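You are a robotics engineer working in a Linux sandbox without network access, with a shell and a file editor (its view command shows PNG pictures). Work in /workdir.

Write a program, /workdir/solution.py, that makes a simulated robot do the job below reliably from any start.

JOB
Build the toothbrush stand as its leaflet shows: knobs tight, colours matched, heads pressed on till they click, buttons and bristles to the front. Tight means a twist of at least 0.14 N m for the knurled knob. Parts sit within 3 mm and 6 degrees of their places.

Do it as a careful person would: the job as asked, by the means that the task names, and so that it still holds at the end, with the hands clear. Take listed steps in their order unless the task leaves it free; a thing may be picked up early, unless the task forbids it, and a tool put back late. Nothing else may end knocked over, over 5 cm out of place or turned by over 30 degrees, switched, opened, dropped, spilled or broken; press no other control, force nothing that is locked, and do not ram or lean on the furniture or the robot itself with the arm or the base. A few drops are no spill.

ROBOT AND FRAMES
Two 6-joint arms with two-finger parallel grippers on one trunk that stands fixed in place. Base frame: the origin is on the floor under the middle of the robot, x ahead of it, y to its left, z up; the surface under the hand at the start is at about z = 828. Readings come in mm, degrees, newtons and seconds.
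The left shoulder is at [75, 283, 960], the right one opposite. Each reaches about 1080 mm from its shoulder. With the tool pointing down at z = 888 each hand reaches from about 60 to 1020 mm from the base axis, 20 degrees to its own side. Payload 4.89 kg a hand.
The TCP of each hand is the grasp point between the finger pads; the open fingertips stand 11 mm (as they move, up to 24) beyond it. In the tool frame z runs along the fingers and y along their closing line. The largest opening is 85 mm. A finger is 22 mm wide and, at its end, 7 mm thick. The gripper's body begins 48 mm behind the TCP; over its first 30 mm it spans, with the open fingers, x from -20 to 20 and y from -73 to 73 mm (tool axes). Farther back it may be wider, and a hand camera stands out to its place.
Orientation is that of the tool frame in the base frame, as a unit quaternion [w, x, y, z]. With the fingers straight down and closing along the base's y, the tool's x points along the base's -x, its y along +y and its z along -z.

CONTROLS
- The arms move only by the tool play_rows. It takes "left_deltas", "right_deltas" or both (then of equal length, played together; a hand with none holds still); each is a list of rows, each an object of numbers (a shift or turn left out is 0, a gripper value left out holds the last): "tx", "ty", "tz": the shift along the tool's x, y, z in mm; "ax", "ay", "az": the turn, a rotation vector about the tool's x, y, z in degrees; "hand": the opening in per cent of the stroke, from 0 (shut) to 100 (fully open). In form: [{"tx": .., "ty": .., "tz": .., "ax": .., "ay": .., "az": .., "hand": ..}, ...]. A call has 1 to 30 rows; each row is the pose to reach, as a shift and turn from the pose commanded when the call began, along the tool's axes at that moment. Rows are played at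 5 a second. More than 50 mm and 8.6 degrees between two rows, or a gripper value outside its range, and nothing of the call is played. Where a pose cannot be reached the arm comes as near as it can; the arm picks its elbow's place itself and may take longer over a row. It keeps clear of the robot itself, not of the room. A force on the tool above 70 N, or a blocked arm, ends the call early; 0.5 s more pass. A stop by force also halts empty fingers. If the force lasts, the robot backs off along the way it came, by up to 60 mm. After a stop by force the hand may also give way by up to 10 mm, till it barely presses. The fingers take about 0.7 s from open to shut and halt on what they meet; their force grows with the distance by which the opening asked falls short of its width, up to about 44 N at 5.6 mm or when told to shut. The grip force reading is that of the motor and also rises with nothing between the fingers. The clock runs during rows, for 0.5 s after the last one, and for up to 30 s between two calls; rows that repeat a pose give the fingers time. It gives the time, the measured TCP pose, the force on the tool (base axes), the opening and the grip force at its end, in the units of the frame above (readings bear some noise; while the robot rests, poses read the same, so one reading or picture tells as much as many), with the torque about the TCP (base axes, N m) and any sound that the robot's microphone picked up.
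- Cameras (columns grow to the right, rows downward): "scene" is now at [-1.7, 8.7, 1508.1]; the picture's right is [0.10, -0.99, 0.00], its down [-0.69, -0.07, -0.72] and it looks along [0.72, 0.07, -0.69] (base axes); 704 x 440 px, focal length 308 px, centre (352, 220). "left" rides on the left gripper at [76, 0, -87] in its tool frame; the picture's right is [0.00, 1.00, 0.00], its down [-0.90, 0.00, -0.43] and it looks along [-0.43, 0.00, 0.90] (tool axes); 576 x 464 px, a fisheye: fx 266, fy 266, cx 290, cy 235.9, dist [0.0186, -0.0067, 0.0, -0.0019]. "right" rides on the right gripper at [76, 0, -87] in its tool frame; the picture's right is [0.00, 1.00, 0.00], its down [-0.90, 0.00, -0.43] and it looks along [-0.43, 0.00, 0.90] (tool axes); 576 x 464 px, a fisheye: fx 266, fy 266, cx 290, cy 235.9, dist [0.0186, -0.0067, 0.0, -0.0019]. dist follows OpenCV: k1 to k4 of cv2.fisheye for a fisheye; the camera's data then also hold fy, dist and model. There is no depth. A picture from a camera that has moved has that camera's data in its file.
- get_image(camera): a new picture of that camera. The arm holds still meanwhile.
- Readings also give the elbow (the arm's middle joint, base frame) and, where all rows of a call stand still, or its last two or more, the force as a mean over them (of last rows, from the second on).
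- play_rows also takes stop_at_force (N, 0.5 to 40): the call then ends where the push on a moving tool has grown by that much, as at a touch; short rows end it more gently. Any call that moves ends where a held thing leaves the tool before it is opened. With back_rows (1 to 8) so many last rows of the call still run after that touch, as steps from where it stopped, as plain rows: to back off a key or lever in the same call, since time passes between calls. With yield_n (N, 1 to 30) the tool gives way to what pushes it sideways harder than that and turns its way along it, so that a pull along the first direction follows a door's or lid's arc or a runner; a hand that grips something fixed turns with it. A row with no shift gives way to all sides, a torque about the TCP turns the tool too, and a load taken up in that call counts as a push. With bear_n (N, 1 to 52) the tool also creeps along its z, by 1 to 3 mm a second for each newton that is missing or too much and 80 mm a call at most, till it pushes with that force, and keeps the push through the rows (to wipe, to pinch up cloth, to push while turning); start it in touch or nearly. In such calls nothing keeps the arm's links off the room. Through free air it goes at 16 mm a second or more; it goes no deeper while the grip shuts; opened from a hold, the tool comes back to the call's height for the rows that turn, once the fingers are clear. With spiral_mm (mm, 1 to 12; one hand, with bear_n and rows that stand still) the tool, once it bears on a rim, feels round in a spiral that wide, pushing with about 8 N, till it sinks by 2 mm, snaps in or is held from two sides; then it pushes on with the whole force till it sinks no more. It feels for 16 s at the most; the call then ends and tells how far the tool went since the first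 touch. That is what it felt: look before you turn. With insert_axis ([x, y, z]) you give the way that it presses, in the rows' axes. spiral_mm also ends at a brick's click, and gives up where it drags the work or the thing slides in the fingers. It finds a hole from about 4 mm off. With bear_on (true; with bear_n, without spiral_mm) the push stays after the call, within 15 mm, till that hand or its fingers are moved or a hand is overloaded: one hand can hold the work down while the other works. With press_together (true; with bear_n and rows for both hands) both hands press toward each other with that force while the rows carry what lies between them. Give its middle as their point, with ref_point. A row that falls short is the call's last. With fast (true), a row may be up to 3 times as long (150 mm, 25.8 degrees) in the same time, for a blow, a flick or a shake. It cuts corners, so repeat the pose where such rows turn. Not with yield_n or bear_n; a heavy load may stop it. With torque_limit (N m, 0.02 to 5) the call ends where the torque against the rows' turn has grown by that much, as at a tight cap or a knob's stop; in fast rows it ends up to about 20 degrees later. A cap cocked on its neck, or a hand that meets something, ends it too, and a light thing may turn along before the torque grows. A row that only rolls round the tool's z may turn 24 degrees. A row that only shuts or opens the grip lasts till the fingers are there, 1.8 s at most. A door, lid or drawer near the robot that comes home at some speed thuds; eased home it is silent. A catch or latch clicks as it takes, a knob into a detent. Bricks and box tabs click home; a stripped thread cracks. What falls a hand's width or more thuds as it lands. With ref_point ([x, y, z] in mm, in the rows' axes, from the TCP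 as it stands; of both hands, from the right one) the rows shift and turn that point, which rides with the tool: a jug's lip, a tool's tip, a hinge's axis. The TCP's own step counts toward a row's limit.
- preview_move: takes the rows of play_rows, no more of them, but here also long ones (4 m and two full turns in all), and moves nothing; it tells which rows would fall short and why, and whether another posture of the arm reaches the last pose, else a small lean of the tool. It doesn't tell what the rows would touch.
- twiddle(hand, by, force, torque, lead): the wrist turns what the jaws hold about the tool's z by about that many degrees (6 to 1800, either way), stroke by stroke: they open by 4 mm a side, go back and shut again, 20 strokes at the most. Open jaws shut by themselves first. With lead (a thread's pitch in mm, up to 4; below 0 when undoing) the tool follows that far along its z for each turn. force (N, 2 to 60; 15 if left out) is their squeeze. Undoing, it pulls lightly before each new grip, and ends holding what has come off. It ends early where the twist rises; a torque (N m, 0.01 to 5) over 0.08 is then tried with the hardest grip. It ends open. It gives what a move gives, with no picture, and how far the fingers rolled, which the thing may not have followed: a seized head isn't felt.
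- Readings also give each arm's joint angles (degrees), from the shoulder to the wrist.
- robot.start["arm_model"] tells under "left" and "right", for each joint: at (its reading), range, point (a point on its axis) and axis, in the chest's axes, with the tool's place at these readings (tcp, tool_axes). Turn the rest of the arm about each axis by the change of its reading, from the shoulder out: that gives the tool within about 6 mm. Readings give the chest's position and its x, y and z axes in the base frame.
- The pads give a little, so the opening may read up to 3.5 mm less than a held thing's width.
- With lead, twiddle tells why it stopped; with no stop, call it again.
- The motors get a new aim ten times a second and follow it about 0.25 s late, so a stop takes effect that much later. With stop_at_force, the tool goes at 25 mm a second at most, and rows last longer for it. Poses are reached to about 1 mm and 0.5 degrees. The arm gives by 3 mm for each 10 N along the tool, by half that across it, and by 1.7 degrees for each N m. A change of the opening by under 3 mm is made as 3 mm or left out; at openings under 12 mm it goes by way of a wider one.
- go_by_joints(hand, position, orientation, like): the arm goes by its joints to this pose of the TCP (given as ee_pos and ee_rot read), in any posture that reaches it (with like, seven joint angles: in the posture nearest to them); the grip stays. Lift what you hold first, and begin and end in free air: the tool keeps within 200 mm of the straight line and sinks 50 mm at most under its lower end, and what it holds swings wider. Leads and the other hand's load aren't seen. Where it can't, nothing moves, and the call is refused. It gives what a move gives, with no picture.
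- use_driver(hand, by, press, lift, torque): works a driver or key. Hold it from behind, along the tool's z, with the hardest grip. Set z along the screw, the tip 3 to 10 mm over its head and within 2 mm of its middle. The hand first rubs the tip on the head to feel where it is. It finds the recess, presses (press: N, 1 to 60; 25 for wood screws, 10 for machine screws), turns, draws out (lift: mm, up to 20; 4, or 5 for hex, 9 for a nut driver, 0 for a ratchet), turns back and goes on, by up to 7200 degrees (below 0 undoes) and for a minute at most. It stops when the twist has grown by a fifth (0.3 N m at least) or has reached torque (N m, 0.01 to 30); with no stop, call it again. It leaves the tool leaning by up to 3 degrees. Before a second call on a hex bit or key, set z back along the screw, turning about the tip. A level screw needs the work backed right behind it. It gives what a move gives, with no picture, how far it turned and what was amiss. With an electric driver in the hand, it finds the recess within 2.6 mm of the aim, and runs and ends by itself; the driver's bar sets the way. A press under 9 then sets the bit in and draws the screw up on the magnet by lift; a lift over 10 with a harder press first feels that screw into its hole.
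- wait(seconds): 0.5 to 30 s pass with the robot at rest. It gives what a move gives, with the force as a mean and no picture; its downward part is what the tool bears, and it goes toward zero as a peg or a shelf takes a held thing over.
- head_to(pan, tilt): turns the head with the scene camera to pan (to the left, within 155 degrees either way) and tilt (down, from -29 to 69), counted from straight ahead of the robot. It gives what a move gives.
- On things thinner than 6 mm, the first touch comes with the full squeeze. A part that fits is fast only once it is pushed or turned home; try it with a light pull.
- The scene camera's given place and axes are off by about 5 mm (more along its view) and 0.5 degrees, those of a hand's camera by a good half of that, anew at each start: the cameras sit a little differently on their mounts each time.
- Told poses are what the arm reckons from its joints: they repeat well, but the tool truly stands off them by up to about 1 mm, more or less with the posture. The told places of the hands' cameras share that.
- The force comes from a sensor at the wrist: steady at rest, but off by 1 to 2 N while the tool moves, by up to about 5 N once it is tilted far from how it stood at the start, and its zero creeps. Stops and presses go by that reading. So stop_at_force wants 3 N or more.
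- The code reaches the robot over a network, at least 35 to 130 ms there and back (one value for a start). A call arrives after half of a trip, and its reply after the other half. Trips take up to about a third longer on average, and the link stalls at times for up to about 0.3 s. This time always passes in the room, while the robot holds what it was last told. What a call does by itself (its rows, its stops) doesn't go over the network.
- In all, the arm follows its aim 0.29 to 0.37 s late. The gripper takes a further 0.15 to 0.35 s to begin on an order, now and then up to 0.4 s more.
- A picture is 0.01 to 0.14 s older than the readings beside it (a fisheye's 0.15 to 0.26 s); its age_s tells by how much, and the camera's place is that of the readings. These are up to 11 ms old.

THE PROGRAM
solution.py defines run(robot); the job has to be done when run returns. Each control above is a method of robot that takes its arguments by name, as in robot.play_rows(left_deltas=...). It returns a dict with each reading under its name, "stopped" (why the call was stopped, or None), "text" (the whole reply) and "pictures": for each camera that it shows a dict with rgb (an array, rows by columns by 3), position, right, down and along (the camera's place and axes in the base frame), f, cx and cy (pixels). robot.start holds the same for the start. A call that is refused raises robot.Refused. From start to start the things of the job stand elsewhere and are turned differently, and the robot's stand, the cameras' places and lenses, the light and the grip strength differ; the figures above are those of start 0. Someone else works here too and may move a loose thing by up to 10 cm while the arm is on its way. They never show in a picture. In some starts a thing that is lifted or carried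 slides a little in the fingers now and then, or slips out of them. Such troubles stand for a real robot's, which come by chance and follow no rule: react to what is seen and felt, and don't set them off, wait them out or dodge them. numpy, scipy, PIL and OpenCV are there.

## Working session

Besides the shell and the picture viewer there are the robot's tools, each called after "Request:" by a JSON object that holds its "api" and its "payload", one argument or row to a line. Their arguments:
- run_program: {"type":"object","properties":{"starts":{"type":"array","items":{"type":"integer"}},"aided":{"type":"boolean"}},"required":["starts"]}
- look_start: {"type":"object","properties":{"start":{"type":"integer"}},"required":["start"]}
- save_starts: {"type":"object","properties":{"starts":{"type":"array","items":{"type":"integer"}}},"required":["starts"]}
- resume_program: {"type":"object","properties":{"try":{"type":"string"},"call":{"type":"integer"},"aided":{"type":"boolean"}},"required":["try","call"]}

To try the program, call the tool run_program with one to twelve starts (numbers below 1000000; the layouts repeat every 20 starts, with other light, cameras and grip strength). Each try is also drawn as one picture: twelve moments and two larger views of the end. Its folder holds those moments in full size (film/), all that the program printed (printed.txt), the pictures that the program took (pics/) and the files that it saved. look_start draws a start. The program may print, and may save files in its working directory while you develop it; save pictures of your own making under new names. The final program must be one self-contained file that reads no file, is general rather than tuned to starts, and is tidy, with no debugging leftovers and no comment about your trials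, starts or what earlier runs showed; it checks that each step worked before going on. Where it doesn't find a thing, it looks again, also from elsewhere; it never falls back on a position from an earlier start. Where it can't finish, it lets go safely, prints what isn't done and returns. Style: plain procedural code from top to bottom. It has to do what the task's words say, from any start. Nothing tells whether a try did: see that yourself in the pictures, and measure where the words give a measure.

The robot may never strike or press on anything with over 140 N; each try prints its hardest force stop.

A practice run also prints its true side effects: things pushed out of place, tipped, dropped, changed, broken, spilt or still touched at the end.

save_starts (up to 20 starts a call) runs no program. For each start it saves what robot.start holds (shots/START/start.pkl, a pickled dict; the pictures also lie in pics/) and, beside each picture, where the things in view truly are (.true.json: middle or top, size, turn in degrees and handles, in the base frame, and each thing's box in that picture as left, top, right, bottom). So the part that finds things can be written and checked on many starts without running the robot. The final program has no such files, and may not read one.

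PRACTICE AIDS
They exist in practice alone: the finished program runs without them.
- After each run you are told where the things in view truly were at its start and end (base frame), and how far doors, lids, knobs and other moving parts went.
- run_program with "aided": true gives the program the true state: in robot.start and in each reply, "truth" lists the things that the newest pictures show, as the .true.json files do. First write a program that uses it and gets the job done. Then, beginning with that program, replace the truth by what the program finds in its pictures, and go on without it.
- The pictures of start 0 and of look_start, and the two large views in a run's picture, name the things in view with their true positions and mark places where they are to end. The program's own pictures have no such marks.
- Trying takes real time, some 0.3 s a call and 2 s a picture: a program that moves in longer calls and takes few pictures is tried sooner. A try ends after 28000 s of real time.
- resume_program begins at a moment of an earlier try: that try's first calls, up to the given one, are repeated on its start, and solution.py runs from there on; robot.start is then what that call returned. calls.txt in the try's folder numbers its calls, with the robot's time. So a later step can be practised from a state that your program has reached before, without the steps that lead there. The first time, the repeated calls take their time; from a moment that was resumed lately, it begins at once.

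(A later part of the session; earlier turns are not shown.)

```bash
cd /workdir && wc -l src/*.py src/dev.txt && cat src/f_find.py
```

```text
   141 src/a_head.py
    96 src/b_arm.py
   173 src/c_move.py
   353 src/d_see.py
   140 src/e_world.py
   287 src/f_find.py
   161 src/g_survey.py
   234 src/h_plan.py
   564 src/i_handle.py
    74 src/j_main.py
    30 src/z_data.py
    32 src/z_drop.py
    27 src/z_jam.py
     1 src/z_none.py
   129 src/z_phys.py
    41 src/z_pin.py
    17 src/z_res.py
    29 src/z_sl.py
    73 src/dev.txt
  2602 total


# ---------------------------------------------------------------- finding the parts

def blend(views, grid, name):
    """How well the named colour fits at the grid's points, averaged over the views that see them."""
    total, seen = 0.03, 0.1
    for view in views:
        free = sample(view, grid, "free")
        total, seen = total + sample(view, grid, name) * free, seen + free
    return smooth(total / seen, 1)


def floor_grid(centre, spread, cell):
    grid = level_grid(centre, spread, spread, cell)
    grid[..., 2] = floor_under(grid)
    return grid


def peaks(grid, score, apart, least):
    """The best few places on a grid, some way apart."""
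    score, found = score.copy(), []
    while len(found) < 6 and score.max() > least:
        found.append((grid.reshape(-1, 3)[score.argmax()].copy(), score.max()))
        score[np.linalg.norm((grid - found[-1][0])[..., :2], axis=2) < apart] = -1
    return found


def spot_tray(views, near, colour):
    """A tray of the given colour."""
    grid = level_grid(np.r_[near[:2], state["table"] + TRAY_RIM - 4], 270, 300, 3.0)
    inside = blend(views, grid, colour)
    outside = 1 - inside
    rim = [(sign * TRAY_HALF[0], across, sign, 0) for sign in (-1, 1) for across in (-80, -50, -20, 10, 30)]
    rim += [(along, -TRAY_HALF[1], 0, -1) for along in range(-105, 106, 30)]
    probes = [(layer, along + out * x, across + out * y)
              for along, across, x, y in rim for layer, out in ((inside, -7), (outside, 6))]
    at, yaw, score = match(grid, probes, range(-120, -59, 2))
    return {"at": np.r_[at[:2], state["table"]], "yaw": yaw} if score > 0.7 else None


def bare_reach(views, point, way, least):
    """How far from a point the counter, followed from some way off, stays bare in a direction."""
    grid = level_grid(np.array([least + 54.0, 0, 0]), 54, 70, 2.0)
    bare = blend(views, point + grid @ yaw_axes(way).T, "wood").mean(1)
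    return grid[np.argmax(np.r_[bare[:-1] < 0.7, True]), 0, 0] - 3


def spot_plate(views, near, spread):
    """Where the plate may be if it lies level, its foot as high as the given point."""
    grid = level_grid(near + UP * SIZE["plate"][1], spread + 130, spread + 130, 2.5)
    wood = blend(views, grid, "bamboo")
    bare = 1 - wood
    probes = [(wood, along, across) for along in (-115, -92, -45, 0, 45, 92, 115) for across in (-19, 19)]
    probes += [(bare, along, across) for along in (-92, -30, 30, 92) for across in (-31, 31)]
    probes += [(bare, along, across) for along in (-127, 127) + DISCS for across in (-4, 4)]
    at, yaw, score = match(grid, probes, range(-180, 0, 3))
    return [(at - UP * SIZE["plate"][1], yaw_axes(yaw))] if score > 0.6 else []


def body_likeness(views, part, feet, axis):
    """How well a handle, head or beaker with its foot at each of the points fits the views."""
    profile = np.array(PROFILE[part["kind"]])
    colour = part.get("colour", "teal")
    heights = {"handle": (35, 55, 108, 122), "head": (4, 14, 26), "beaker": (8, 42, 78)}[part["kind"]]
    total, seen = 0.0, 0.3
    for view in views:
        for height in heights:
            centres = feet + height * axis
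            aside = unit(np.cross(axis, centres - view["place"]))
            inner, outer = 0.5 * np.interp(height, *profile.T) * aside, (SIZE[part["kind"]][0] + 5) * aside
            fit = sum(sample(view, centres + side * inner, colour) - 0.7 * sample(view, centres + side * outer, colour)
                      for side in (-1, 1)) / 2
            free = sample(view, centres, "free")
            total, seen = total + fit * free, seen + free
    return smooth(total / seen, 1)


def top_likeness(views, kind, feet):
    """How well the top of a spacer, knob or beaker with its foot at each of the points fits the views.

    A steel top is brighter than the tray, and less colourful than the counter.
    """
    cell = feet[1, 0, 0] - feet[0, 0, 0]
    inner, outer = {"spacer": (3.9, 7.8), "knob": (-1, 9.7), "beaker": (23.5, 28.0)}[kind]
    radii = np.linalg.norm(level_grid(np.zeros(3), round(outer + 3), round(outer + 3), cell), axis=2)
    pattern = (np.clip(outer - radii + 0.5, 0, 1) * np.clip(radii - inner + 0.5, 0, 1)).astype(np.float32)
    pattern -= pattern.mean()
    tops, total, seen = feet + UP * SIZE[kind][1], 0.01, 0.04
    for view in views:
        free, rgb = sample(view, tops, "free"), sample(view, tops)
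        if kind == "beaker":
            marks = [rgb[..., 1] * sample(view, tops, "teal")]
        else:
            marks = [rgb.min(2), np.clip(0.6 - 1.2 * np.ptp(rgb, axis=2), 0, 1) ** 2]
        total, seen = total + np.sqrt(np.clip(marks, 0, 0.75)) * free, seen + free
    scores = []
    for layer in total / seen:
        picture = np.pad(layer.astype(np.float32), len(pattern) // 2, mode="edge")
        contrast = cv2.matchTemplate(picture, pattern, cv2.TM_CCORR) / (pattern ** 2).sum()
        scores.append(cv2.matchTemplate(picture, pattern, cv2.TM_CCOEFF_NORMED) * np.clip(contrast / 0.12, 0, 1))
    return np.where(floor_under(feet) == state["table"] + TRAY_FLOOR, scores[0], np.max(scores, 0))


def ruled_out(part, at, axes):
    """Whether the part, put there, would be inside something else or where it was twice sought in vain.

    The light tray and the things at the back of the counter are too easily taken for steel parts.
    """
    points = at + np.outer((0.5, 0.75), axes[:, 2]) * SIZE[part["kind"]][1]
    if part["kind"] in ("spacer", "knob") and (distances(points, tray_block("right")[None]).min() < 12
                                               or points[0, 0] > state["edge"] + BARE_DEPTH):
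        return True
    return (distances(points, obstacles([part])).min() < -2
            or sum(np.linalg.norm(points[0] - miss) < 8 for miss in part.get("missed", ())) > 1)


def spot_upright(views, part, near, spread, perches):
    """Where the part may stand, on the floor or at any of the given heights above it; the likeliest place first."""
    kind, found = part["kind"], []
    slim = kind in ("handle", "head")
    for perch in perches:
        feet = floor_grid(near, spread + SIZE[kind][0] + 4, 2.0 if slim else 1.0) + UP * perch
        likeness = body_likeness(views, part, feet, UP) if slim else top_likeness(views, kind, feet)
        found += peaks(feet, likeness, SIZE[kind][0] + 5, 0.25 if kind in PROFILE else 0.4)
    axes = yaw_axes(yaw_of(part) if "axes" in part else -90.0)
    return [(foot, axes) for foot, _ in sorted(found, key=lambda peak: -peak[1])]


def find_upright(views, part, near, spread, perches=(0,)):
    """Looks for the part standing near a point; notes where it is and returns whether it was found."""
    kind, lost, fallen = part["kind"], part.get("lost"), part.get("fallen")
    steel, plate = kind in ("spacer", "knob"), kind == "plate"
    guesses = spot_plate(views, near, spread) if plate else spot_upright(views, part, near, spread, perches)
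    if lost and "at" in part and (upright(part) or plate):
        guesses.append((part["at"].copy(), part["axes"]))
    play = (8, 8, 5, 0.3, 0.3, 5) if plate else (8, 8, 4 * (len(perches) > 1), 0, 0, 0)
    if fallen and kind == "beaker":
        play = (8, 8, 4, 6, 6, 0)
    elif fallen and plate and len(views) > 1:  # it may lean either way, and a guess be off by a hole
        leans = Rotation.from_euler("xy", ((0, 0), (-32, 0), (32, 0), (0, -15), (0, 15)), degrees=True).as_matrix()
        guesses = [(at + axes @ lean @ (along, 0, 0), axes @ lean)
                   for at, axes in guesses for lean in leans for along in (0, -45, 45)]
        play = (8, 8, 15, 8, 8, 5)
    fits = [fit_outline(views, outline_of(dict(part, axes=axes)), at, axes, play, (3, 1.5) if steel else (8, 4, 2))
            for at, axes in guesses]
    least = ({"spacer": 0.6, "knob": 0.52, "head": 0.52} if lost else {"handle": 0.3}).get(kind, 0.4)
    fits = [fit for fit in fits if fit[2] > least and not ruled_out(part, *fit[:2])]
    if fits:
        if lost or "at" in part:
            fits.sort(key=lambda fit: 0.01 * (not plate) * np.linalg.norm(fit[0] - part.get("at", fit[0])) - fit[2])
        at, axes, _, _ = fits[0]
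        if not plate and at[2] < floor_under(at) + 3:
            at[2] = floor_under(at)
        part.update(at=at, axes=axes)
    return bool(fits)


def find_standing(views, part, near, spread):
    """Looks for the part near a point, where it may also have come to rest on a rim or on the stand."""
    if part["kind"] == "plate":
        return any(find_upright(views, part, np.r_[near[:2], state["table"] + height], spread) for height in (12, 50, 88))
    return find_upright(views, part, near, spread, (0, 7, 14))


def streak_likeness(layers, kind, direction):
    """How well the streaky shine of a spacer or knob that lies that way fits each view's layers at each point."""
    length, half = SIZE[kind][1], {"spacer": 5.0, "knob": 7.5}[kind]
    offsets = level_grid(np.zeros(3), length // 2 + 14, length // 2 + 14, 1.0) @ yaw_axes(direction)
    along, across = np.abs(offsets[..., 0]), np.abs(offsets[..., 1])
    zones = [(along < length / 2 - 1) & (across < half) & (side * offsets[..., 1] >= 0) & (end * offsets[..., 0] >= 0)
             for side in (-1, 1) for end in (-1, 1)]
    zones.append((np.abs(along - length / 2 - 9) < 4) & (across < half))
    zones.append((along < length / 2) & (np.abs(across - half - 9) < 2))
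    c, s, _ = heading(direction)
    total, seen = 0.0, 0.3
    for slope_x, slope_y, grey, free in layers:
        crosswise, lengthwise = np.minimum(np.abs([slope_y * c - slope_x * s, slope_x * c + slope_y * s]) / 0.12, 1)
        total, seen = total + (crosswise - 1.5 * lengthwise) * grey * free, seen + free
    means = [cv2.filter2D((total / seen).astype(np.float32), -1, (zone / zone.sum()).astype(np.float32)) for zone in zones]
    return np.min(means[:4], 0) - np.maximum(np.max(means[4:], 0), 0)


def spot_lying(views, part, near, spread):
    """Where the part may lie on its side: its middle and the way its axis points."""
    kind = part["kind"]
    radius, length = SIZE[kind]
    grid = floor_grid(near, spread + length / 2, 2.0 if kind in PROFILE else 1.0) + UP * radius
    if kind not in PROFILE:
        layers = []
        for view in views:
            slopes = np.gradient(smooth(np.sqrt(np.clip(sample(view, grid).mean(2), 0, 1)), 0.6))
            layers.append((*slopes, sample(view, grid, "grey"), sample(view, grid, "free")))
        directions = np.arange(0, 180, 6 if kind == "spacer" else 10)
        scores = np.array([streak_likeness(layers, kind, direction) for direction in directions])
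        ways = directions[scores.argmax(0)].ravel()
        return [(at, ways[np.linalg.norm(grid - at, axis=2).argmin()], score)
                for at, score in peaks(grid, scores.max(0), length, 0.13)]
    heights, radii = np.array(PROFILE[kind]).T
    inside = blend(views, grid, part.get("colour", "teal"))
    outside = 1 - inside
    probes = [(outside, height - length / 2, across) for height in (-7, heights[-1] + 12) for across in (-3, 0, 3)]
    for height in np.linspace(4, heights[-1] - 4, 7):
        for side in (-1, 1):
            radius = np.interp(height, heights, radii)
            probes.append((inside, height - length / 2, side * 0.5 * radius))
            probes.append((outside, height - length / 2, side * (radius + 5)))
    found = []
    for _ in range(3):
        at, direction, score = match(grid, probes, range(0, 360, 6))
        if score < 0.68:
            break
        found.append((at, direction, score))
        inside[np.linalg.norm((grid - at)[..., :2], axis=2) < length / 2] = 0
    return found


def find_lying(views, part, near, spread):
    """Looks for the part lying near a point; notes where it is and returns whether it was found."""
    kind = part["kind"]
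    length, found = SIZE[kind][1], []
    guesses = spot_lying(views, part, near, spread) if kind != "plate" else []
    if kind in PROFILE and "at" in part and not upright(part):
        guesses.insert(0, (middle_of(part), bearing(part["axes"][:, 2]), 1.0))
    for middle, direction, _ in guesses:
        axes = lying_axes(direction)
        fits = [(middle - axes[:, 2] * length / 2, axes, 1.0, 0)]
        if kind in PROFILE:
            other_end = fits[0][0] + axes[:, 2] * (PROFILE[kind][-1][0] + 2), lying_axes(direction + 180)
            fits = [fit_outline(views, outline_of(dict(part, axes=axes)), *guess, (8, 8, 6, 10, 10, 10), (8, 5, 3, 1.5))
                    for guess in (fits[0][:2], other_end)]
        found.append(max(fits, key=lambda fit: fit[3]))
    found = [fit for fit in found if fit[2] > 0.45 and not ruled_out(part, *fit[:2])]
    if found:
        at, axes, _, _ = max(found, key=lambda fit: fit[2])
        part.update(at=at, axes=axes)
    return bool(found)


def end_darkness(views, part, height):
    """How dark the middle of one end of a part looks, from 0 to 1; middling if no view shows that end."""
    outward = part["axes"][:, 2] * (1 if height else -1)
    centre = part["at"] + height * part["axes"][:, 2]
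    points = circle(centre, 0.15 * SIZE[part["kind"]][0], 8, part["axes"])[0][None]
    around = circle(centre, 0.65 * SIZE[part["kind"]][0], 16, part["axes"])[0][None]
    if part["kind"] == "beaker":
        around = circle(middle_of(part), SIZE["beaker"][0], 16, part["axes"])[0][None]
    shares = [sample(view, points).mean() / (np.median(sample(view, around).mean(2)) + 0.02) for view in views
              if unit(view["place"] - centre) @ outward > 0.3 and sample(view, points, "free").min() > 0.5]
    return 1 - min(np.median(shares), 1) if shares else 0.3


def bristle_yaw(views, part):
    """The yaw of an upright head, from its blue bristles or, if glare bleaches them, from the shape of its brush."""
    ways = np.array([heading(angle) for angle in range(0, 360, 2)])
    grid = part["at"] + np.array([60, 61.5, 63])[:, None, None] * UP + 10 * ways
    total, seen = 0.0, 0.2
    for view in views:
        weight = sample(view, grid, "free") * np.clip(4 * (unit(view["place"] - grid) * ways).sum(2) - 0.6, 0, 1)
        total, seen = total + (sample(view, grid, "bristle") * weight).sum(0), seen + weight.sum(0)
    share = total / seen
    score = np.mean([np.roll(share, step) for step in range(-9, 10)], 0) - np.mean(
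        [np.roll(share, side * step) for step in range(14, 24) for side in (-1, 1)], 0)
    if score.max() < 0.15:
        fits = [fit_outline(views, brush_outline, part["at"], yaw_axes(yaw), (1, 1, 1, 0, 0, 12), (2, 1.2))
                for yaw in range(0, 360, 15)]
        return bearing(max(fits, key=lambda fit: fit[3])[1][:, 0])
    steps = score.argmax() + np.arange(-15, 16)
    weights = np.maximum(share[steps % 180] - 0.25 * score.max(), 0)
    return wrap(2 * (weights @ steps) / weights.sum() + 90)


def label_yaw(views, part):
    """The yaw of an upright handle; None if the views do not show its button and label."""
    def outline(*seen):
        return [limbs(*seen, PROFILE["handle"], 66) + (part["colour"], None)] + label_outline(*seen)

    best, most = None, 20
    for view, turn in itertools.product(views, range(-45, 46, 15)):
        sight = unit(view["place"] - middle_of(part))
        if sight[2] < 0.92:
            at, axes, _, _ = fit_outline([view], outline, part["at"], yaw_axes(bearing(sight) + 90 + turn),
                                         (1.5, 1.5, 1.5, 0.5, 0.5, 15), (2.5, 2, 1.2))
            count = fit_outline([view], label_outline, at, axes, np.zeros(6), (1.2,))[3]
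            if count > most and -axes[:, 1] @ heading(bearing(sight)) > 0.6:
                best, most = bearing(axes[:, 0]), count
    return best
```

```bash
cd /workdir && cat src/g_survey.py
```

```text
# ---------------------------------------------------------------- surveying

CALIBRATION_LOOKS = ((0, 0, 170), (0, -28, 140), (70, 0, 115), (100, 22, 120),
                     (0, 12, 115), (-70, 25, 120), (-120, 0, 115), (-40, -15, 125))
TRAY_LOOKS = {"left": ((0, 0, 150), (70, 0, 150), (-20, -20, 170)),
              "right": ((0, -20, 190), (40, -30, 170), (-40, -30, 170))}
SEARCH_LOOKS = ((0, -15, 200), (65, 0, 180), (-50, -20, 180))
SEAT_LOOKS = ((40, -20, 120), (-40, -20, 120))
CLOSE_LOOKS = ((135, -25, 120), (45, -25, 120), (0, 10, 110), (-45, -25, 120), (-135, -25, 120))


def find_base():
    """Finds the base roughly, with the head's camera or else with a hand's."""
    base = spot_base(make_view(state["robot"].start["pictures"]["scene"]))
    for hand, sideways in (("right", 0), ("left", 0), ("right", -200), ("left", 200)):
        if base is None:
            base = spot_base(look_around(hand, (720, sideways, state["table"]), ((0, 0, 330),))[0])
    if base is None:
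        raise Trouble("the base was not found")
    state["base"] = base


def calibrate(hand):
    """Looks at the discs from many sides to find the camera's true place on the hand."""
    for _ in range(3):
        views = look_around(hand, on_base(0), CALIBRATION_LOOKS[:1])
        state["base"] = spot_base(views[0]) or state["base"]
        if fit_mount(hand, views + look_around(hand, on_base(0), CALIBRATION_LOOKS[1:])):
            return
    raise Trouble("the base could not be measured")


def survey_tray(hand, colour, parts):
    """Finds the tray on the hand's side of the base, and the parts in it."""
    views, tray = [], None
    for aside, ahead in ((280, 0), (340, -90), (220, 90)):
        if tray is None:
            point = on_base(36) + (ahead, SIDE[hand] * aside, 0)
            views += look_around(hand, point, ((0, -10, 270),))
            tray = spot_tray(views, point, colour)
    if tray is None:
        raise Trouble("the %s tray was not found" % hand)
    state["trays"][hand] = tray
    if hand == "left":
        tray["room"] = bare_reach(views, tray["at"], tray["yaw"] + 180, TRAY_HALF[0] + 16)
        state["edge"] = tray["at"][0] - bare_reach(views, tray["at"], 180, TRAY_HALF[1] + 12)
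    views = look_around(hand, tray["at"] + UP * (10 if hand == "left" else 60), TRAY_LOOKS[hand])
    if hand == "left":  # the hand may have to reach in close beside this tray's rim
        at, axes, _, _ = fit_outline(views, dark_tray_outline, tray["at"], yaw_axes(tray["yaw"]), (6, 6, 0, 0, 0, 3), (8, 4, 2))
        tray.update(at=at, yaw=bearing(axes[:, 0]))
    for part in parts:
        near = tray["at"] + UP * (TRAY_RIM if part["kind"] == "plate" else 0)
        part["last seen"] = near
        part["lost"] = not find_upright(views, part, near, 140)
        if part["kind"] in HOLDERS and not part["lost"]:
            state["holders"].append(post(part["at"], *HOLDERS[part["kind"]]))


def face_by_row(parts):
    """Handles and heads that stand in a row in their tray face across that row."""
    standing = [part for part in parts if "at" in part]
    tray = yaw_axes(state["trays"]["right"]["yaw"])
    slopes = []
    for first, second in itertools.combinations(standing, 2):
        along, across, _ = (first["at"] - second["at"]) @ tray
        if first["kind"] == second["kind"] and abs(across) < 0.1 * abs(along):
            slopes.append(np.degrees(np.arctan(across / along)))
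    for part in standing:
        part["axes"] = tray @ yaw_axes(np.median(slopes) if slopes else 0.0)


def survey():
    """Calibrates both hands' cameras on the base and finds the trays and all the parts."""
    brushes = parts_of("handle") + parts_of("head")
    others = [part for kind in ("plate", "beaker", "spacer", "knob") for part in parts_of(kind)]
    find_base()
    calibrate("right")
    survey_tray("right", "grey", brushes)
    face_by_row(brushes)
    calibrate("left")
    survey_tray("left", "black", others)
    for part in state["parts"]:
        if part["lost"]:
            search(part)


def nearer_hand(point):
    spare = {hand: arm_shape(hand, make_pose(np.r_[point[:2], state["table"] + 200], 0))[0] for hand in state["mount"]}
    return state["working"] if spare[state["working"]] > 60 else max(spare, key=spare.get)


def examine(part):
    """Looks at a roughly found part from all round: just where it is, which end is which, where it faces."""
    kind, middle = part["kind"], middle_of(part)
    views, blocks = look_around(nearer_hand(middle), middle, CLOSE_LOOKS), obstacles([part])
    views = [view for view in views if distances(np.linspace(view["place"], middle + 8 * UP, 60), blocks).min() > 0] or views
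    if not (find_standing(views, part, middle, 25) or find_lying(views, part, middle, 25)):
        part.setdefault("missed", []).append(middle)
        return False
    if kind == "knob" or (kind == "beaker" and not upright(part)):
        foot, top = (end_darkness(views, part, height) for height in (0, SIZE[kind][1]))
        if (top > foot) == (kind == "knob"):
            turn_over(part)
    moved = part.get("fallen") or np.linalg.norm(part["at"] - part["last seen"]) > 4
    if kind in ("handle", "head") and upright(part) and moved:
        yaw = (label_yaw if kind == "handle" else bristle_yaw)(views, part)
        part["axes"] = part["axes"] if yaw is None else yaw_axes(yaw)
    return True


def search(part):
    """Looks for a part where it was last seen, then all over the work area; returns whether it was found."""
    last = part["last seen"] = part.pop("at", part["last seen"])
    sweep = [on_base(36) + (ahead, aside, 0) for ahead in (-140, 90) for aside in (-460, -230, 0, 230, 420)]
    points = [last] + sorted(sweep, key=lambda point: np.linalg.norm(point - last))
    points.insert(3, last)
    for point in points:
        point = np.r_[point[:2], state["table"] + 40]
        try:
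            views = look_around(nearer_hand(point), point, SEARCH_LOOKS)
            if any(find(views, part, point, 150) and examine(part) for find in (find_standing, find_lying)):
                part.update(lost=False, fallen=not upright(part))
                return True
        except Trouble as trouble:
            print("Looking elsewhere:", trouble)
        part.pop("at", None)
    return False


def follow_stand(views, guesses=()):
    """Measures the stand anew, from where it was and from any guesses; returns whether the views showed it."""
    base = state["base"]
    before = base["at"], yaw_axes(base["yaw"])
    fits = [fit_outline(views, stand_outline, *guess, (8, 8, 0, 0, 0, 3), (6, 3, 1.5)) for guess in (before, *guesses)]
    at, axes, _, count = max(fits, key=lambda fit: fit[3])
    if count < 45:
        return False
    base["at"], base["yaw"] = at, bearing(axes[:, 0])
    for part in state["parts"]:
        if part.get("placed"):
            part["at"] = at + axes @ before[1].T @ (part["at"] - before[0])
            part["axes"] = axes @ before[1].T @ part["axes"]
    return True


def locate_stand(hand):
    """Looks for the stand from farther off, in case it has been moved; returns the views taken."""
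    views, level = [], UP * SEAT["plate"][0]
    for yaw in (0, 50, -50):
        views += look_around(hand, on_base(36) + level + (30, 0, 0), ((yaw, -20, 170),))
        if parts_of("plate", placed=True):
            ends = heading(state["base"]["yaw"])
            guesses = [(at - level, yaw_axes(bearing(axes[:, 0] * (axes[:, 0] @ ends))))
                       for at, axes in spot_plate(views, on_base(0) + level, 110)]
        else:
            guesses = [(base["at"], yaw_axes(base["yaw"])) for base in [spot_base(views[-1])] if base]
        if follow_stand(views, guesses):
            break
    return views
```

```bash
cd /workdir && cat t_k2.py && cat t_z.py
```

```text
from t_z import *
def streaks(views,c,z=19,R=6.5):
    grid=C.level_grid(np.r_[c[:2],C.floor_under(c)+z],9,9,.5); inside=np.linalg.norm((grid-grid[18,18])[...,:2],axis=2)<R; T=[]
    for v in views:
        gx,gy=np.gradient(C.smooth(np.sqrt(np.clip(C.sample(v,grid).mean(2),0,1)),1.0),.5)
        g=(gx+1j*gy)[inside]; T.append(((g**2/(abs(g)+.02)).mean(),abs(g).mean()))
    T=np.array(T); m=T[:,0].mean()
    return round(abs(m)*100,2),round(T[:,1].real.mean()*100,2),round((np.degrees(np.angle(m))/2+90)%180),np.round(np.abs(T[:,0])*100,1).tolist()
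out=[]
for s in S:
    if s['kind']!='knob' or cls(s)=='none': continue
    vs,p,mid=prep(s); t=s['truth']
    out.append((cls(s),streaks(vs,np.array(t['centre'],float)),s['run'],s['ns'][0],t['yaw'],t['tilt'],round(s['dist'])))
out.sort(key=lambda o:-o[1][0])
for o in out[:22]: print(*o)
print([ (k,v) for k,v in S[0]['truth'].items()])
from t_n import *
S=pickle.load(open('exam.pkl','rb'))
def prep(s):
    D=dict(s['D'],views=s['views']); setup(start(int(s['run'].split('start')[1])%20))
    C.state.update(mount=D['mount'],trays=D['trays'],table=D['table'],edge=D.get('edge') or 540,holders=D.get('holders',[]),busy=[])
    vs=[view(D,n) for n in range(len(D['views']))]; view(D,0); p=cur(D,0); mid=C.middle_of(p); blocks=C.obstacles([p])
    vs=[v for v in vs if C.distances(np.linspace(v["place"], mid + 8 * C.UP, 60), blocks).min() > 0] or vs
    return vs,p,mid
def cls(s): return 'none' if not s['truth'] or s['dist']>25 else 'lying' if 45<s['truth']['tilt']<135 else 'up'
if __name__=='__main__':
  F=[]; fo=C.fit_outline
  def f2(*a,**k): r=fo(*a,**k); F.append(r[2]); return r
  C.fit_outline=f2; out=[]
  for s in S:
    vs,p,mid=prep(s); F.clear(); q=copy.deepcopy(p)
    st=C.find_standing(vs,p,mid,25); sh=max(F,default=0); p.update(q)
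    ly=C.spot_lying(vs,p,mid,25); ok=C.find_lying(vs,p,mid,25)
    out.append((s['kind'],cls(s),s['run'],s['ns'][0],st,round(sh,2),ok,round(float(ly[0][2]),2) if ly else 0,round(float(np.linalg.norm((ly[0][0]-s['truth']['centre'])[:2]))) if ly and s['truth'] else None))
  for o in sorted(out):
    if o[1]=='lying' or o[7] or (o[1]=='up')!=o[4]: print(*o)
```

```bash
cd /workdir && cat src/a_head.py src/e_world.py
```

```text
"""Builds the toothbrush stand: spacers, rack plate, knobs, handles, heads, beaker.

Lengths are in mm, angles in degrees, forces in N. A pose is [x, y, z, yaw, tilt]: the tool
points down, is tilted about its closing line (towards its camera's side) and then yawed.
"""
import itertools
import re

import cv2
import numpy as np
from scipy.ndimage import maximum_filter1d
from scipy.optimize import least_squares
from scipy.spatial.transform import Rotation

# The kit. Places on the base run along it from the middle of its four discs.
BASE_THICK = 22.5
DISCS = (-67.5, -22.5, 22.5, 67.5)
DISC_RADIUS = 18.5
RODS = (-106.0, 106.0)
ROD_HEIGHT = 74.5
RING = 159.0
PLATE_HOLE = 14.2
TRAY_FLOOR = 4.0
TRAY_HALF = (130.0, 100.0)
TRAY_RIM = 18.0
BARE_DEPTH = 265.0  # from the counter's edge; other things stand behind that
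LEAFLET_LEAN = 33.0
LABEL_HALF_ANGLE = 20.0
BUTTON_AT, BUTTON_RADIUS = (0.0, -13.5, 92.0), 3.2
BRUSH_AT, BRUSH_SIZE = (0.0, 1.5, 61.0), (6.3, 12.5)
SIZE = {  # radius and height
    "spacer": (7.5, 55.0), "knob": (11.0, 18.0), "beaker": (28.0, 85.0),
    "handle": (13.0, 150.0), "head": (6.8, 68.0), "plate": (24.0, 8.0),
}
PROFILE = {  # heights and radii of the coloured bodies
    "handle": ((0, 13.0), (108, 13.0), (129, 9.6)),
    "head": ((0, 6.5), (14, 7.0), (30, 4.9), (42, 3.5), (50, 3.1)),
    "beaker": ((0, 28.0), (85, 28.0)),
}
SEAT = {  # how high a part's foot is set above the base, and how far above that it meets its rod, hole or ring
    "spacer": (0.0, 74.5), "plate": (55.0, 19.5), "knob": (68.5, 6.0),
    "handle": (0.0, 63.0), "head": (143.0, 7.0), "beaker": (0.0, 5.0),
}
GRASP = {  # the height at which a part is taken, how far beyond the TCP that lies, and its width there
    "spacer": (42.0, 5.0, 16.0), "plate": (10.0, 12.5, 48.0), "knob": (12.0, 15.0, 22.0),
    "handle": (103.0, 5.0, 26.0), "head": (55.0, 1.0, 13.0), "beaker": (68.0, 5.0, 56.0),
}
WEB_GRASP = (2.5, 24.5, 17.0)  # the same for the plate, taken with a finger in each of its middle holes
FALLEN_GRASPS = {  # the heights at which a lying part may be taken, the best first
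    "spacer": (42, 30, 52, 13, 3), "knob": (17, 9, 1), "handle": (103, 80, 55, 30, 8),
    "head": (19,), "beaker": (68, 45, 17, 82, 3),
}
TRAVEL = {"head": 13.0, "knob": 5.5}  # how much farther a seated part is pressed or screwed
SAG = {"handle": 32.0}  # the room left under a carried part that can slide far down in the fingers and still be held
HOLDERS = {"handle": (17.5, 22.0), "head": (2.5, 16.0)}  # radius and height of what holds them in their tray
COLOURS = ("blue", "pink", "green", "orange")
HUES = {  # middle hue, its tolerance, least saturation, and how far glare may shift the hue
    "blue": (225, 25, 0.40, 0), "pink": (340, 24, 0.16, -22), "green": (112, 40, 0.28, 0),
    "orange": (20, 14, 0.70, 10), "teal": (174, 18, 0.35, 0), "bristle": (200, 13, 0.35, 0),
    "bamboo": (42, 10, 0.33, 12), "wood": (25, 10, 0.22, 29), "warm": (35, 19, 0.33, 10),
}

# The robot.
UPPER_ARM, FOREARM, ARM_OFFSET, WRIST, TOOL = 425.0, 392.2, 134.0, 100.0, 242.0
STROKE = 85.0
CARRY_STEP = 20.0
CAMERA = np.array([76.0, 0.0, -87.0])
SIDE = {"left": 1, "right": -1}
UP = np.array([0.0, 0.0, 1.0])

state = {}


class Trouble(Exception):
    """A step did not work."""


# ---------------------------------------------------------------- geometry

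def heading(angle):
    return np.array([np.cos(np.radians(angle)), np.sin(np.radians(angle)), 0.0])


def wrap(angle):
    return (angle + 180.0) % 360.0 - 180.0


def bearing(vector):
    return np.degrees(np.arctan2(vector[1], vector[0]))


def unit(vectors):
    return vectors / (np.linalg.norm(vectors, axis=-1, keepdims=True) + 1e-9)


def yaw_axes(yaw):
    return np.stack([heading(yaw), heading(yaw + 90), UP], 1)


def lying_axes(direction):
    return np.stack([heading(direction + 90), UP, heading(direction)], 1)


def tool_axes(pose):
    c, s = np.cos(np.radians(pose[4])), np.sin(np.radians(pose[4]))
    return yaw_axes(pose[3]) @ np.array([[-c, 0, -s], [0, 1, 0], [s, 0, -c]])


def make_pose(point, yaw, tilt=0.0):
    return np.array([point[0], point[1], point[2], yaw, tilt], float)


def raised(pose, height):
    return pose + np.array([0, 0, height, 0, 0])


def upright(part):
    return part["axes"][2, 2] > 0.95


def middle_of(part):
    return part["at"] + part["axes"][:, 2] * SIZE[part["kind"]][1] / 2


def turn_over(part):
    part.update(at=2 * middle_of(part) - part["at"], axes=part["axes"] * (1, -1, -1))


def yaw_of(part):
    return bearing(part["axes"][:, 0])


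def name_of(part):
    return " ".join(filter(None, (part.get("colour"), part["kind"])))


def on_base(along, height=0.0, across=0.0):
    """A point given in the frame of the stand's base; across is positive towards its back."""
    base = state["base"]
    return base["at"] + yaw_axes(base["yaw"]) @ np.array([along, across, height])



# ---------------------------------------------------------------- what stands where
# A part is a dict: kind, colour, at (the middle of its foot), axes (x along the stand's row, z its
# own axis) and, as the job goes on: along (its place on the base), held (by which hand), grip,
# lost, fallen, placed (on its seat), fast (pressed home or turned right) and done.

def parts_of(kind, **having):
    return [part for part in state["parts"]
            if part["kind"] == kind and all(part.get(key, False) == value for key, value in having.items())]


def part_blocks(part):
    radius, height = SIZE[part["kind"]]
    at, axes = part["at"], part["axes"]
    if part["kind"] == "plate":
        return [block(at + axes[:, 2] * height / 2, (120, radius, height / 2), axes=axes)]
    if part["kind"] == "handle":
        return [post(at, radius, 116, axes), post(at, 11, 130, axes), post(at, 2.5, height, axes)]
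    if part["kind"] == "head":
        return [post(at, radius, height, axes), block(at + axes @ (0, -6, 61), (7, 5, 7), axes=axes)]
    return [post(at, radius, height, axes)]


def load_shape(part, sag=0.0):
    """Balls that cover a held part, and so much room beyond its foot, in the tool frame."""
    radius, height = SIZE[part["kind"]]
    if part["kind"] == "plate":
        points, radius = [(x, y, 4) for x in range(-115, 116, 10) for y in (-19, 0, 19)], 5.0
    else:
        points = [(0, 0, z) for z in np.linspace(0.7 * radius - sag, height - radius, int((height + sag) / radius) + 1)]
    offset, axes = part["grip"]
    return np.c_[offset + np.array(points) @ axes.T, np.full(len(points), radius)]


def base_block():
    return block(on_base(36, -BASE_THICK / 2), (162, 45, BASE_THICK / 2), state["base"]["yaw"])


def tray_block(hand):
    tray = state["trays"][hand]
    return block(tray["at"], TRAY_HALF + (100,), tray["yaw"])


def floor_under(points):
    """The height of the counter, tray floor, base or fitted plate under the points."""
    flat = np.reshape(points, (-1, 3)) * (1, 1, 0) + UP * (state["table"] + 1)
    floor = np.full(len(flat), state["table"])
    supports = [(tray_block(hand), TRAY_FLOOR) for hand in state["trays"]]
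    supports.append((base_block(), BASE_THICK))
    if parts_of("plate", placed=True):
        supports.append((block(on_base(0), (120, 24, 50), state["base"]["yaw"]), BASE_THICK + SEAT["handle"][1]))
    for support, height in supports:
        floor[distances(flat, support[None])[0] < 0] = state["table"] + height
    return floor.reshape(np.shape(points)[:-1])


def rim_through(part):
    """The yaw of the tray's rim that the part is wedged on, or None if it stands free."""
    tray = state["trays"]["left"]
    beyond = np.abs((part["at"] - tray["at"]) @ yaw_axes(tray["yaw"]))[:2] - TRAY_HALF
    if part["kind"] == "spacer" and upright(part) and -6.5 < beyond.max() < 3:
        return tray["yaw"] + 90 * (beyond[0] > beyond[1])
    return None


def other(hand):
    return "right" if hand == "left" else "left"


BEHIND_TRAY = {"left": ((-65, 265), (235, 100, 215)), "right": ((110, 190), (190, 50, 90))}


def obstacles(without=()):
    """What the hands keep clear of: all that is known, and the room behind and beside the trays."""
    table = state["table"]
    blocks = [block((900, 0, table - 200), (520, 1500, 200))]
    if "base" in state:
        blocks += [base_block(), post(on_base(RING), 32, 5)] + [post(on_base(along), 3, ROD_HEIGHT) for along in RODS]
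        blocks += [post(on_base(along), 3, 9) for along in DISCS] + state["holders"] + state["busy"]
    for part in state["parts"]:
        if "at" in part and not part.get("held") and not any(part is left_out for left_out in without):
            blocks += part_blocks(part)
    for hand, tray in state["trays"].items():
        axes = yaw_axes(tray["yaw"])
        for centre, half in (((-128, 0), (2, 100, TRAY_RIM)), ((128, 0), (2, 100, TRAY_RIM)),
                             ((0, -98), (130, 2, TRAY_RIM)), ((0, 98), (130, 2, TRAY_RIM)),
                             ((0, 0), TRAY_HALF + (TRAY_FLOOR,)), ((0, 330), (320, 100, 215)), BEHIND_TRAY[hand]):
            blocks.append(block(tray["at"] + axes[:, :2] @ centre, half, axes=axes))
        if "room" in tray:  # this tray has two pegs and two rests for the plate; the leaflet leans back beside it
            blocks += [post(tray["at"] + axes @ (-90, across, 0), 3.5, TRAY_RIM) for across in (-55, 0)]
            blocks += [block(tray["at"] + axes @ (along, 64, 0), (5, 28, TRAY_RIM), axes=axes) for along in (-70, 70)]
            leaning = axes @ Rotation.from_euler("x", 90 - LEAFLET_LEAN, degrees=True).as_matrix()
            middle = tray["at"] + axes @ (-200 - tray["room"], -130, 0) + leaning @ (0, 148, -90)
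            blocks.append(block(middle, (200, 148, 90), axes=leaning))
    return np.array(blocks)


def room_at(points, blocks):
    """How far points on the floor are from whatever stands up from it."""
    standing = blocks[blocks[:, 2] + blocks[:, 14] > state["table"] + TRAY_FLOOR + 1]
    return distances(points + UP * 12, standing).min(0)


def park(hand):
    travel(hand, make_pose((380, 400 * SIDE[hand], state["table"] + 320), 0))


def use(hand):
    """Gets the other hand out of the way."""
    if state["working"] != hand:
        park(other(hand))
        state["working"] = hand


def viewpoint(hand, point, distance, yaw, tilt=0.0):
    """A free pose within reach whose tool points at the point from about that far away."""
    pose = make_pose(point, yaw, tilt)
    pose[:3] -= distance * tool_axes(pose)[:, 2]
    blocks = obstacles()
    balls = np.r_[gripper_shape(STROKE), carried(hand)]
    for height in range(0, 260, 15):
        tried = within_reach(hand, raised(pose, height), 25)
        if clearance(hand, tried, balls, blocks)[1] > 22:
            break
    return tried


def look_around(hand, point, looks):
    """Views of a point; each look is a yaw (inwards for either hand), a tilt and a distance."""
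    use(hand)
    views = []
    for yaw, tilt, distance in looks:
        pose = viewpoint(hand, point, distance, yaw * SIDE[hand], tilt)
        if arm_shape(hand, pose)[0] > 0:
            travel(hand, pose, None if len(carried(hand)) else STROKE)
            views.append(look(hand))
    if not views:
        raise Trouble("the %s hand cannot look there" % hand)
    return views
```

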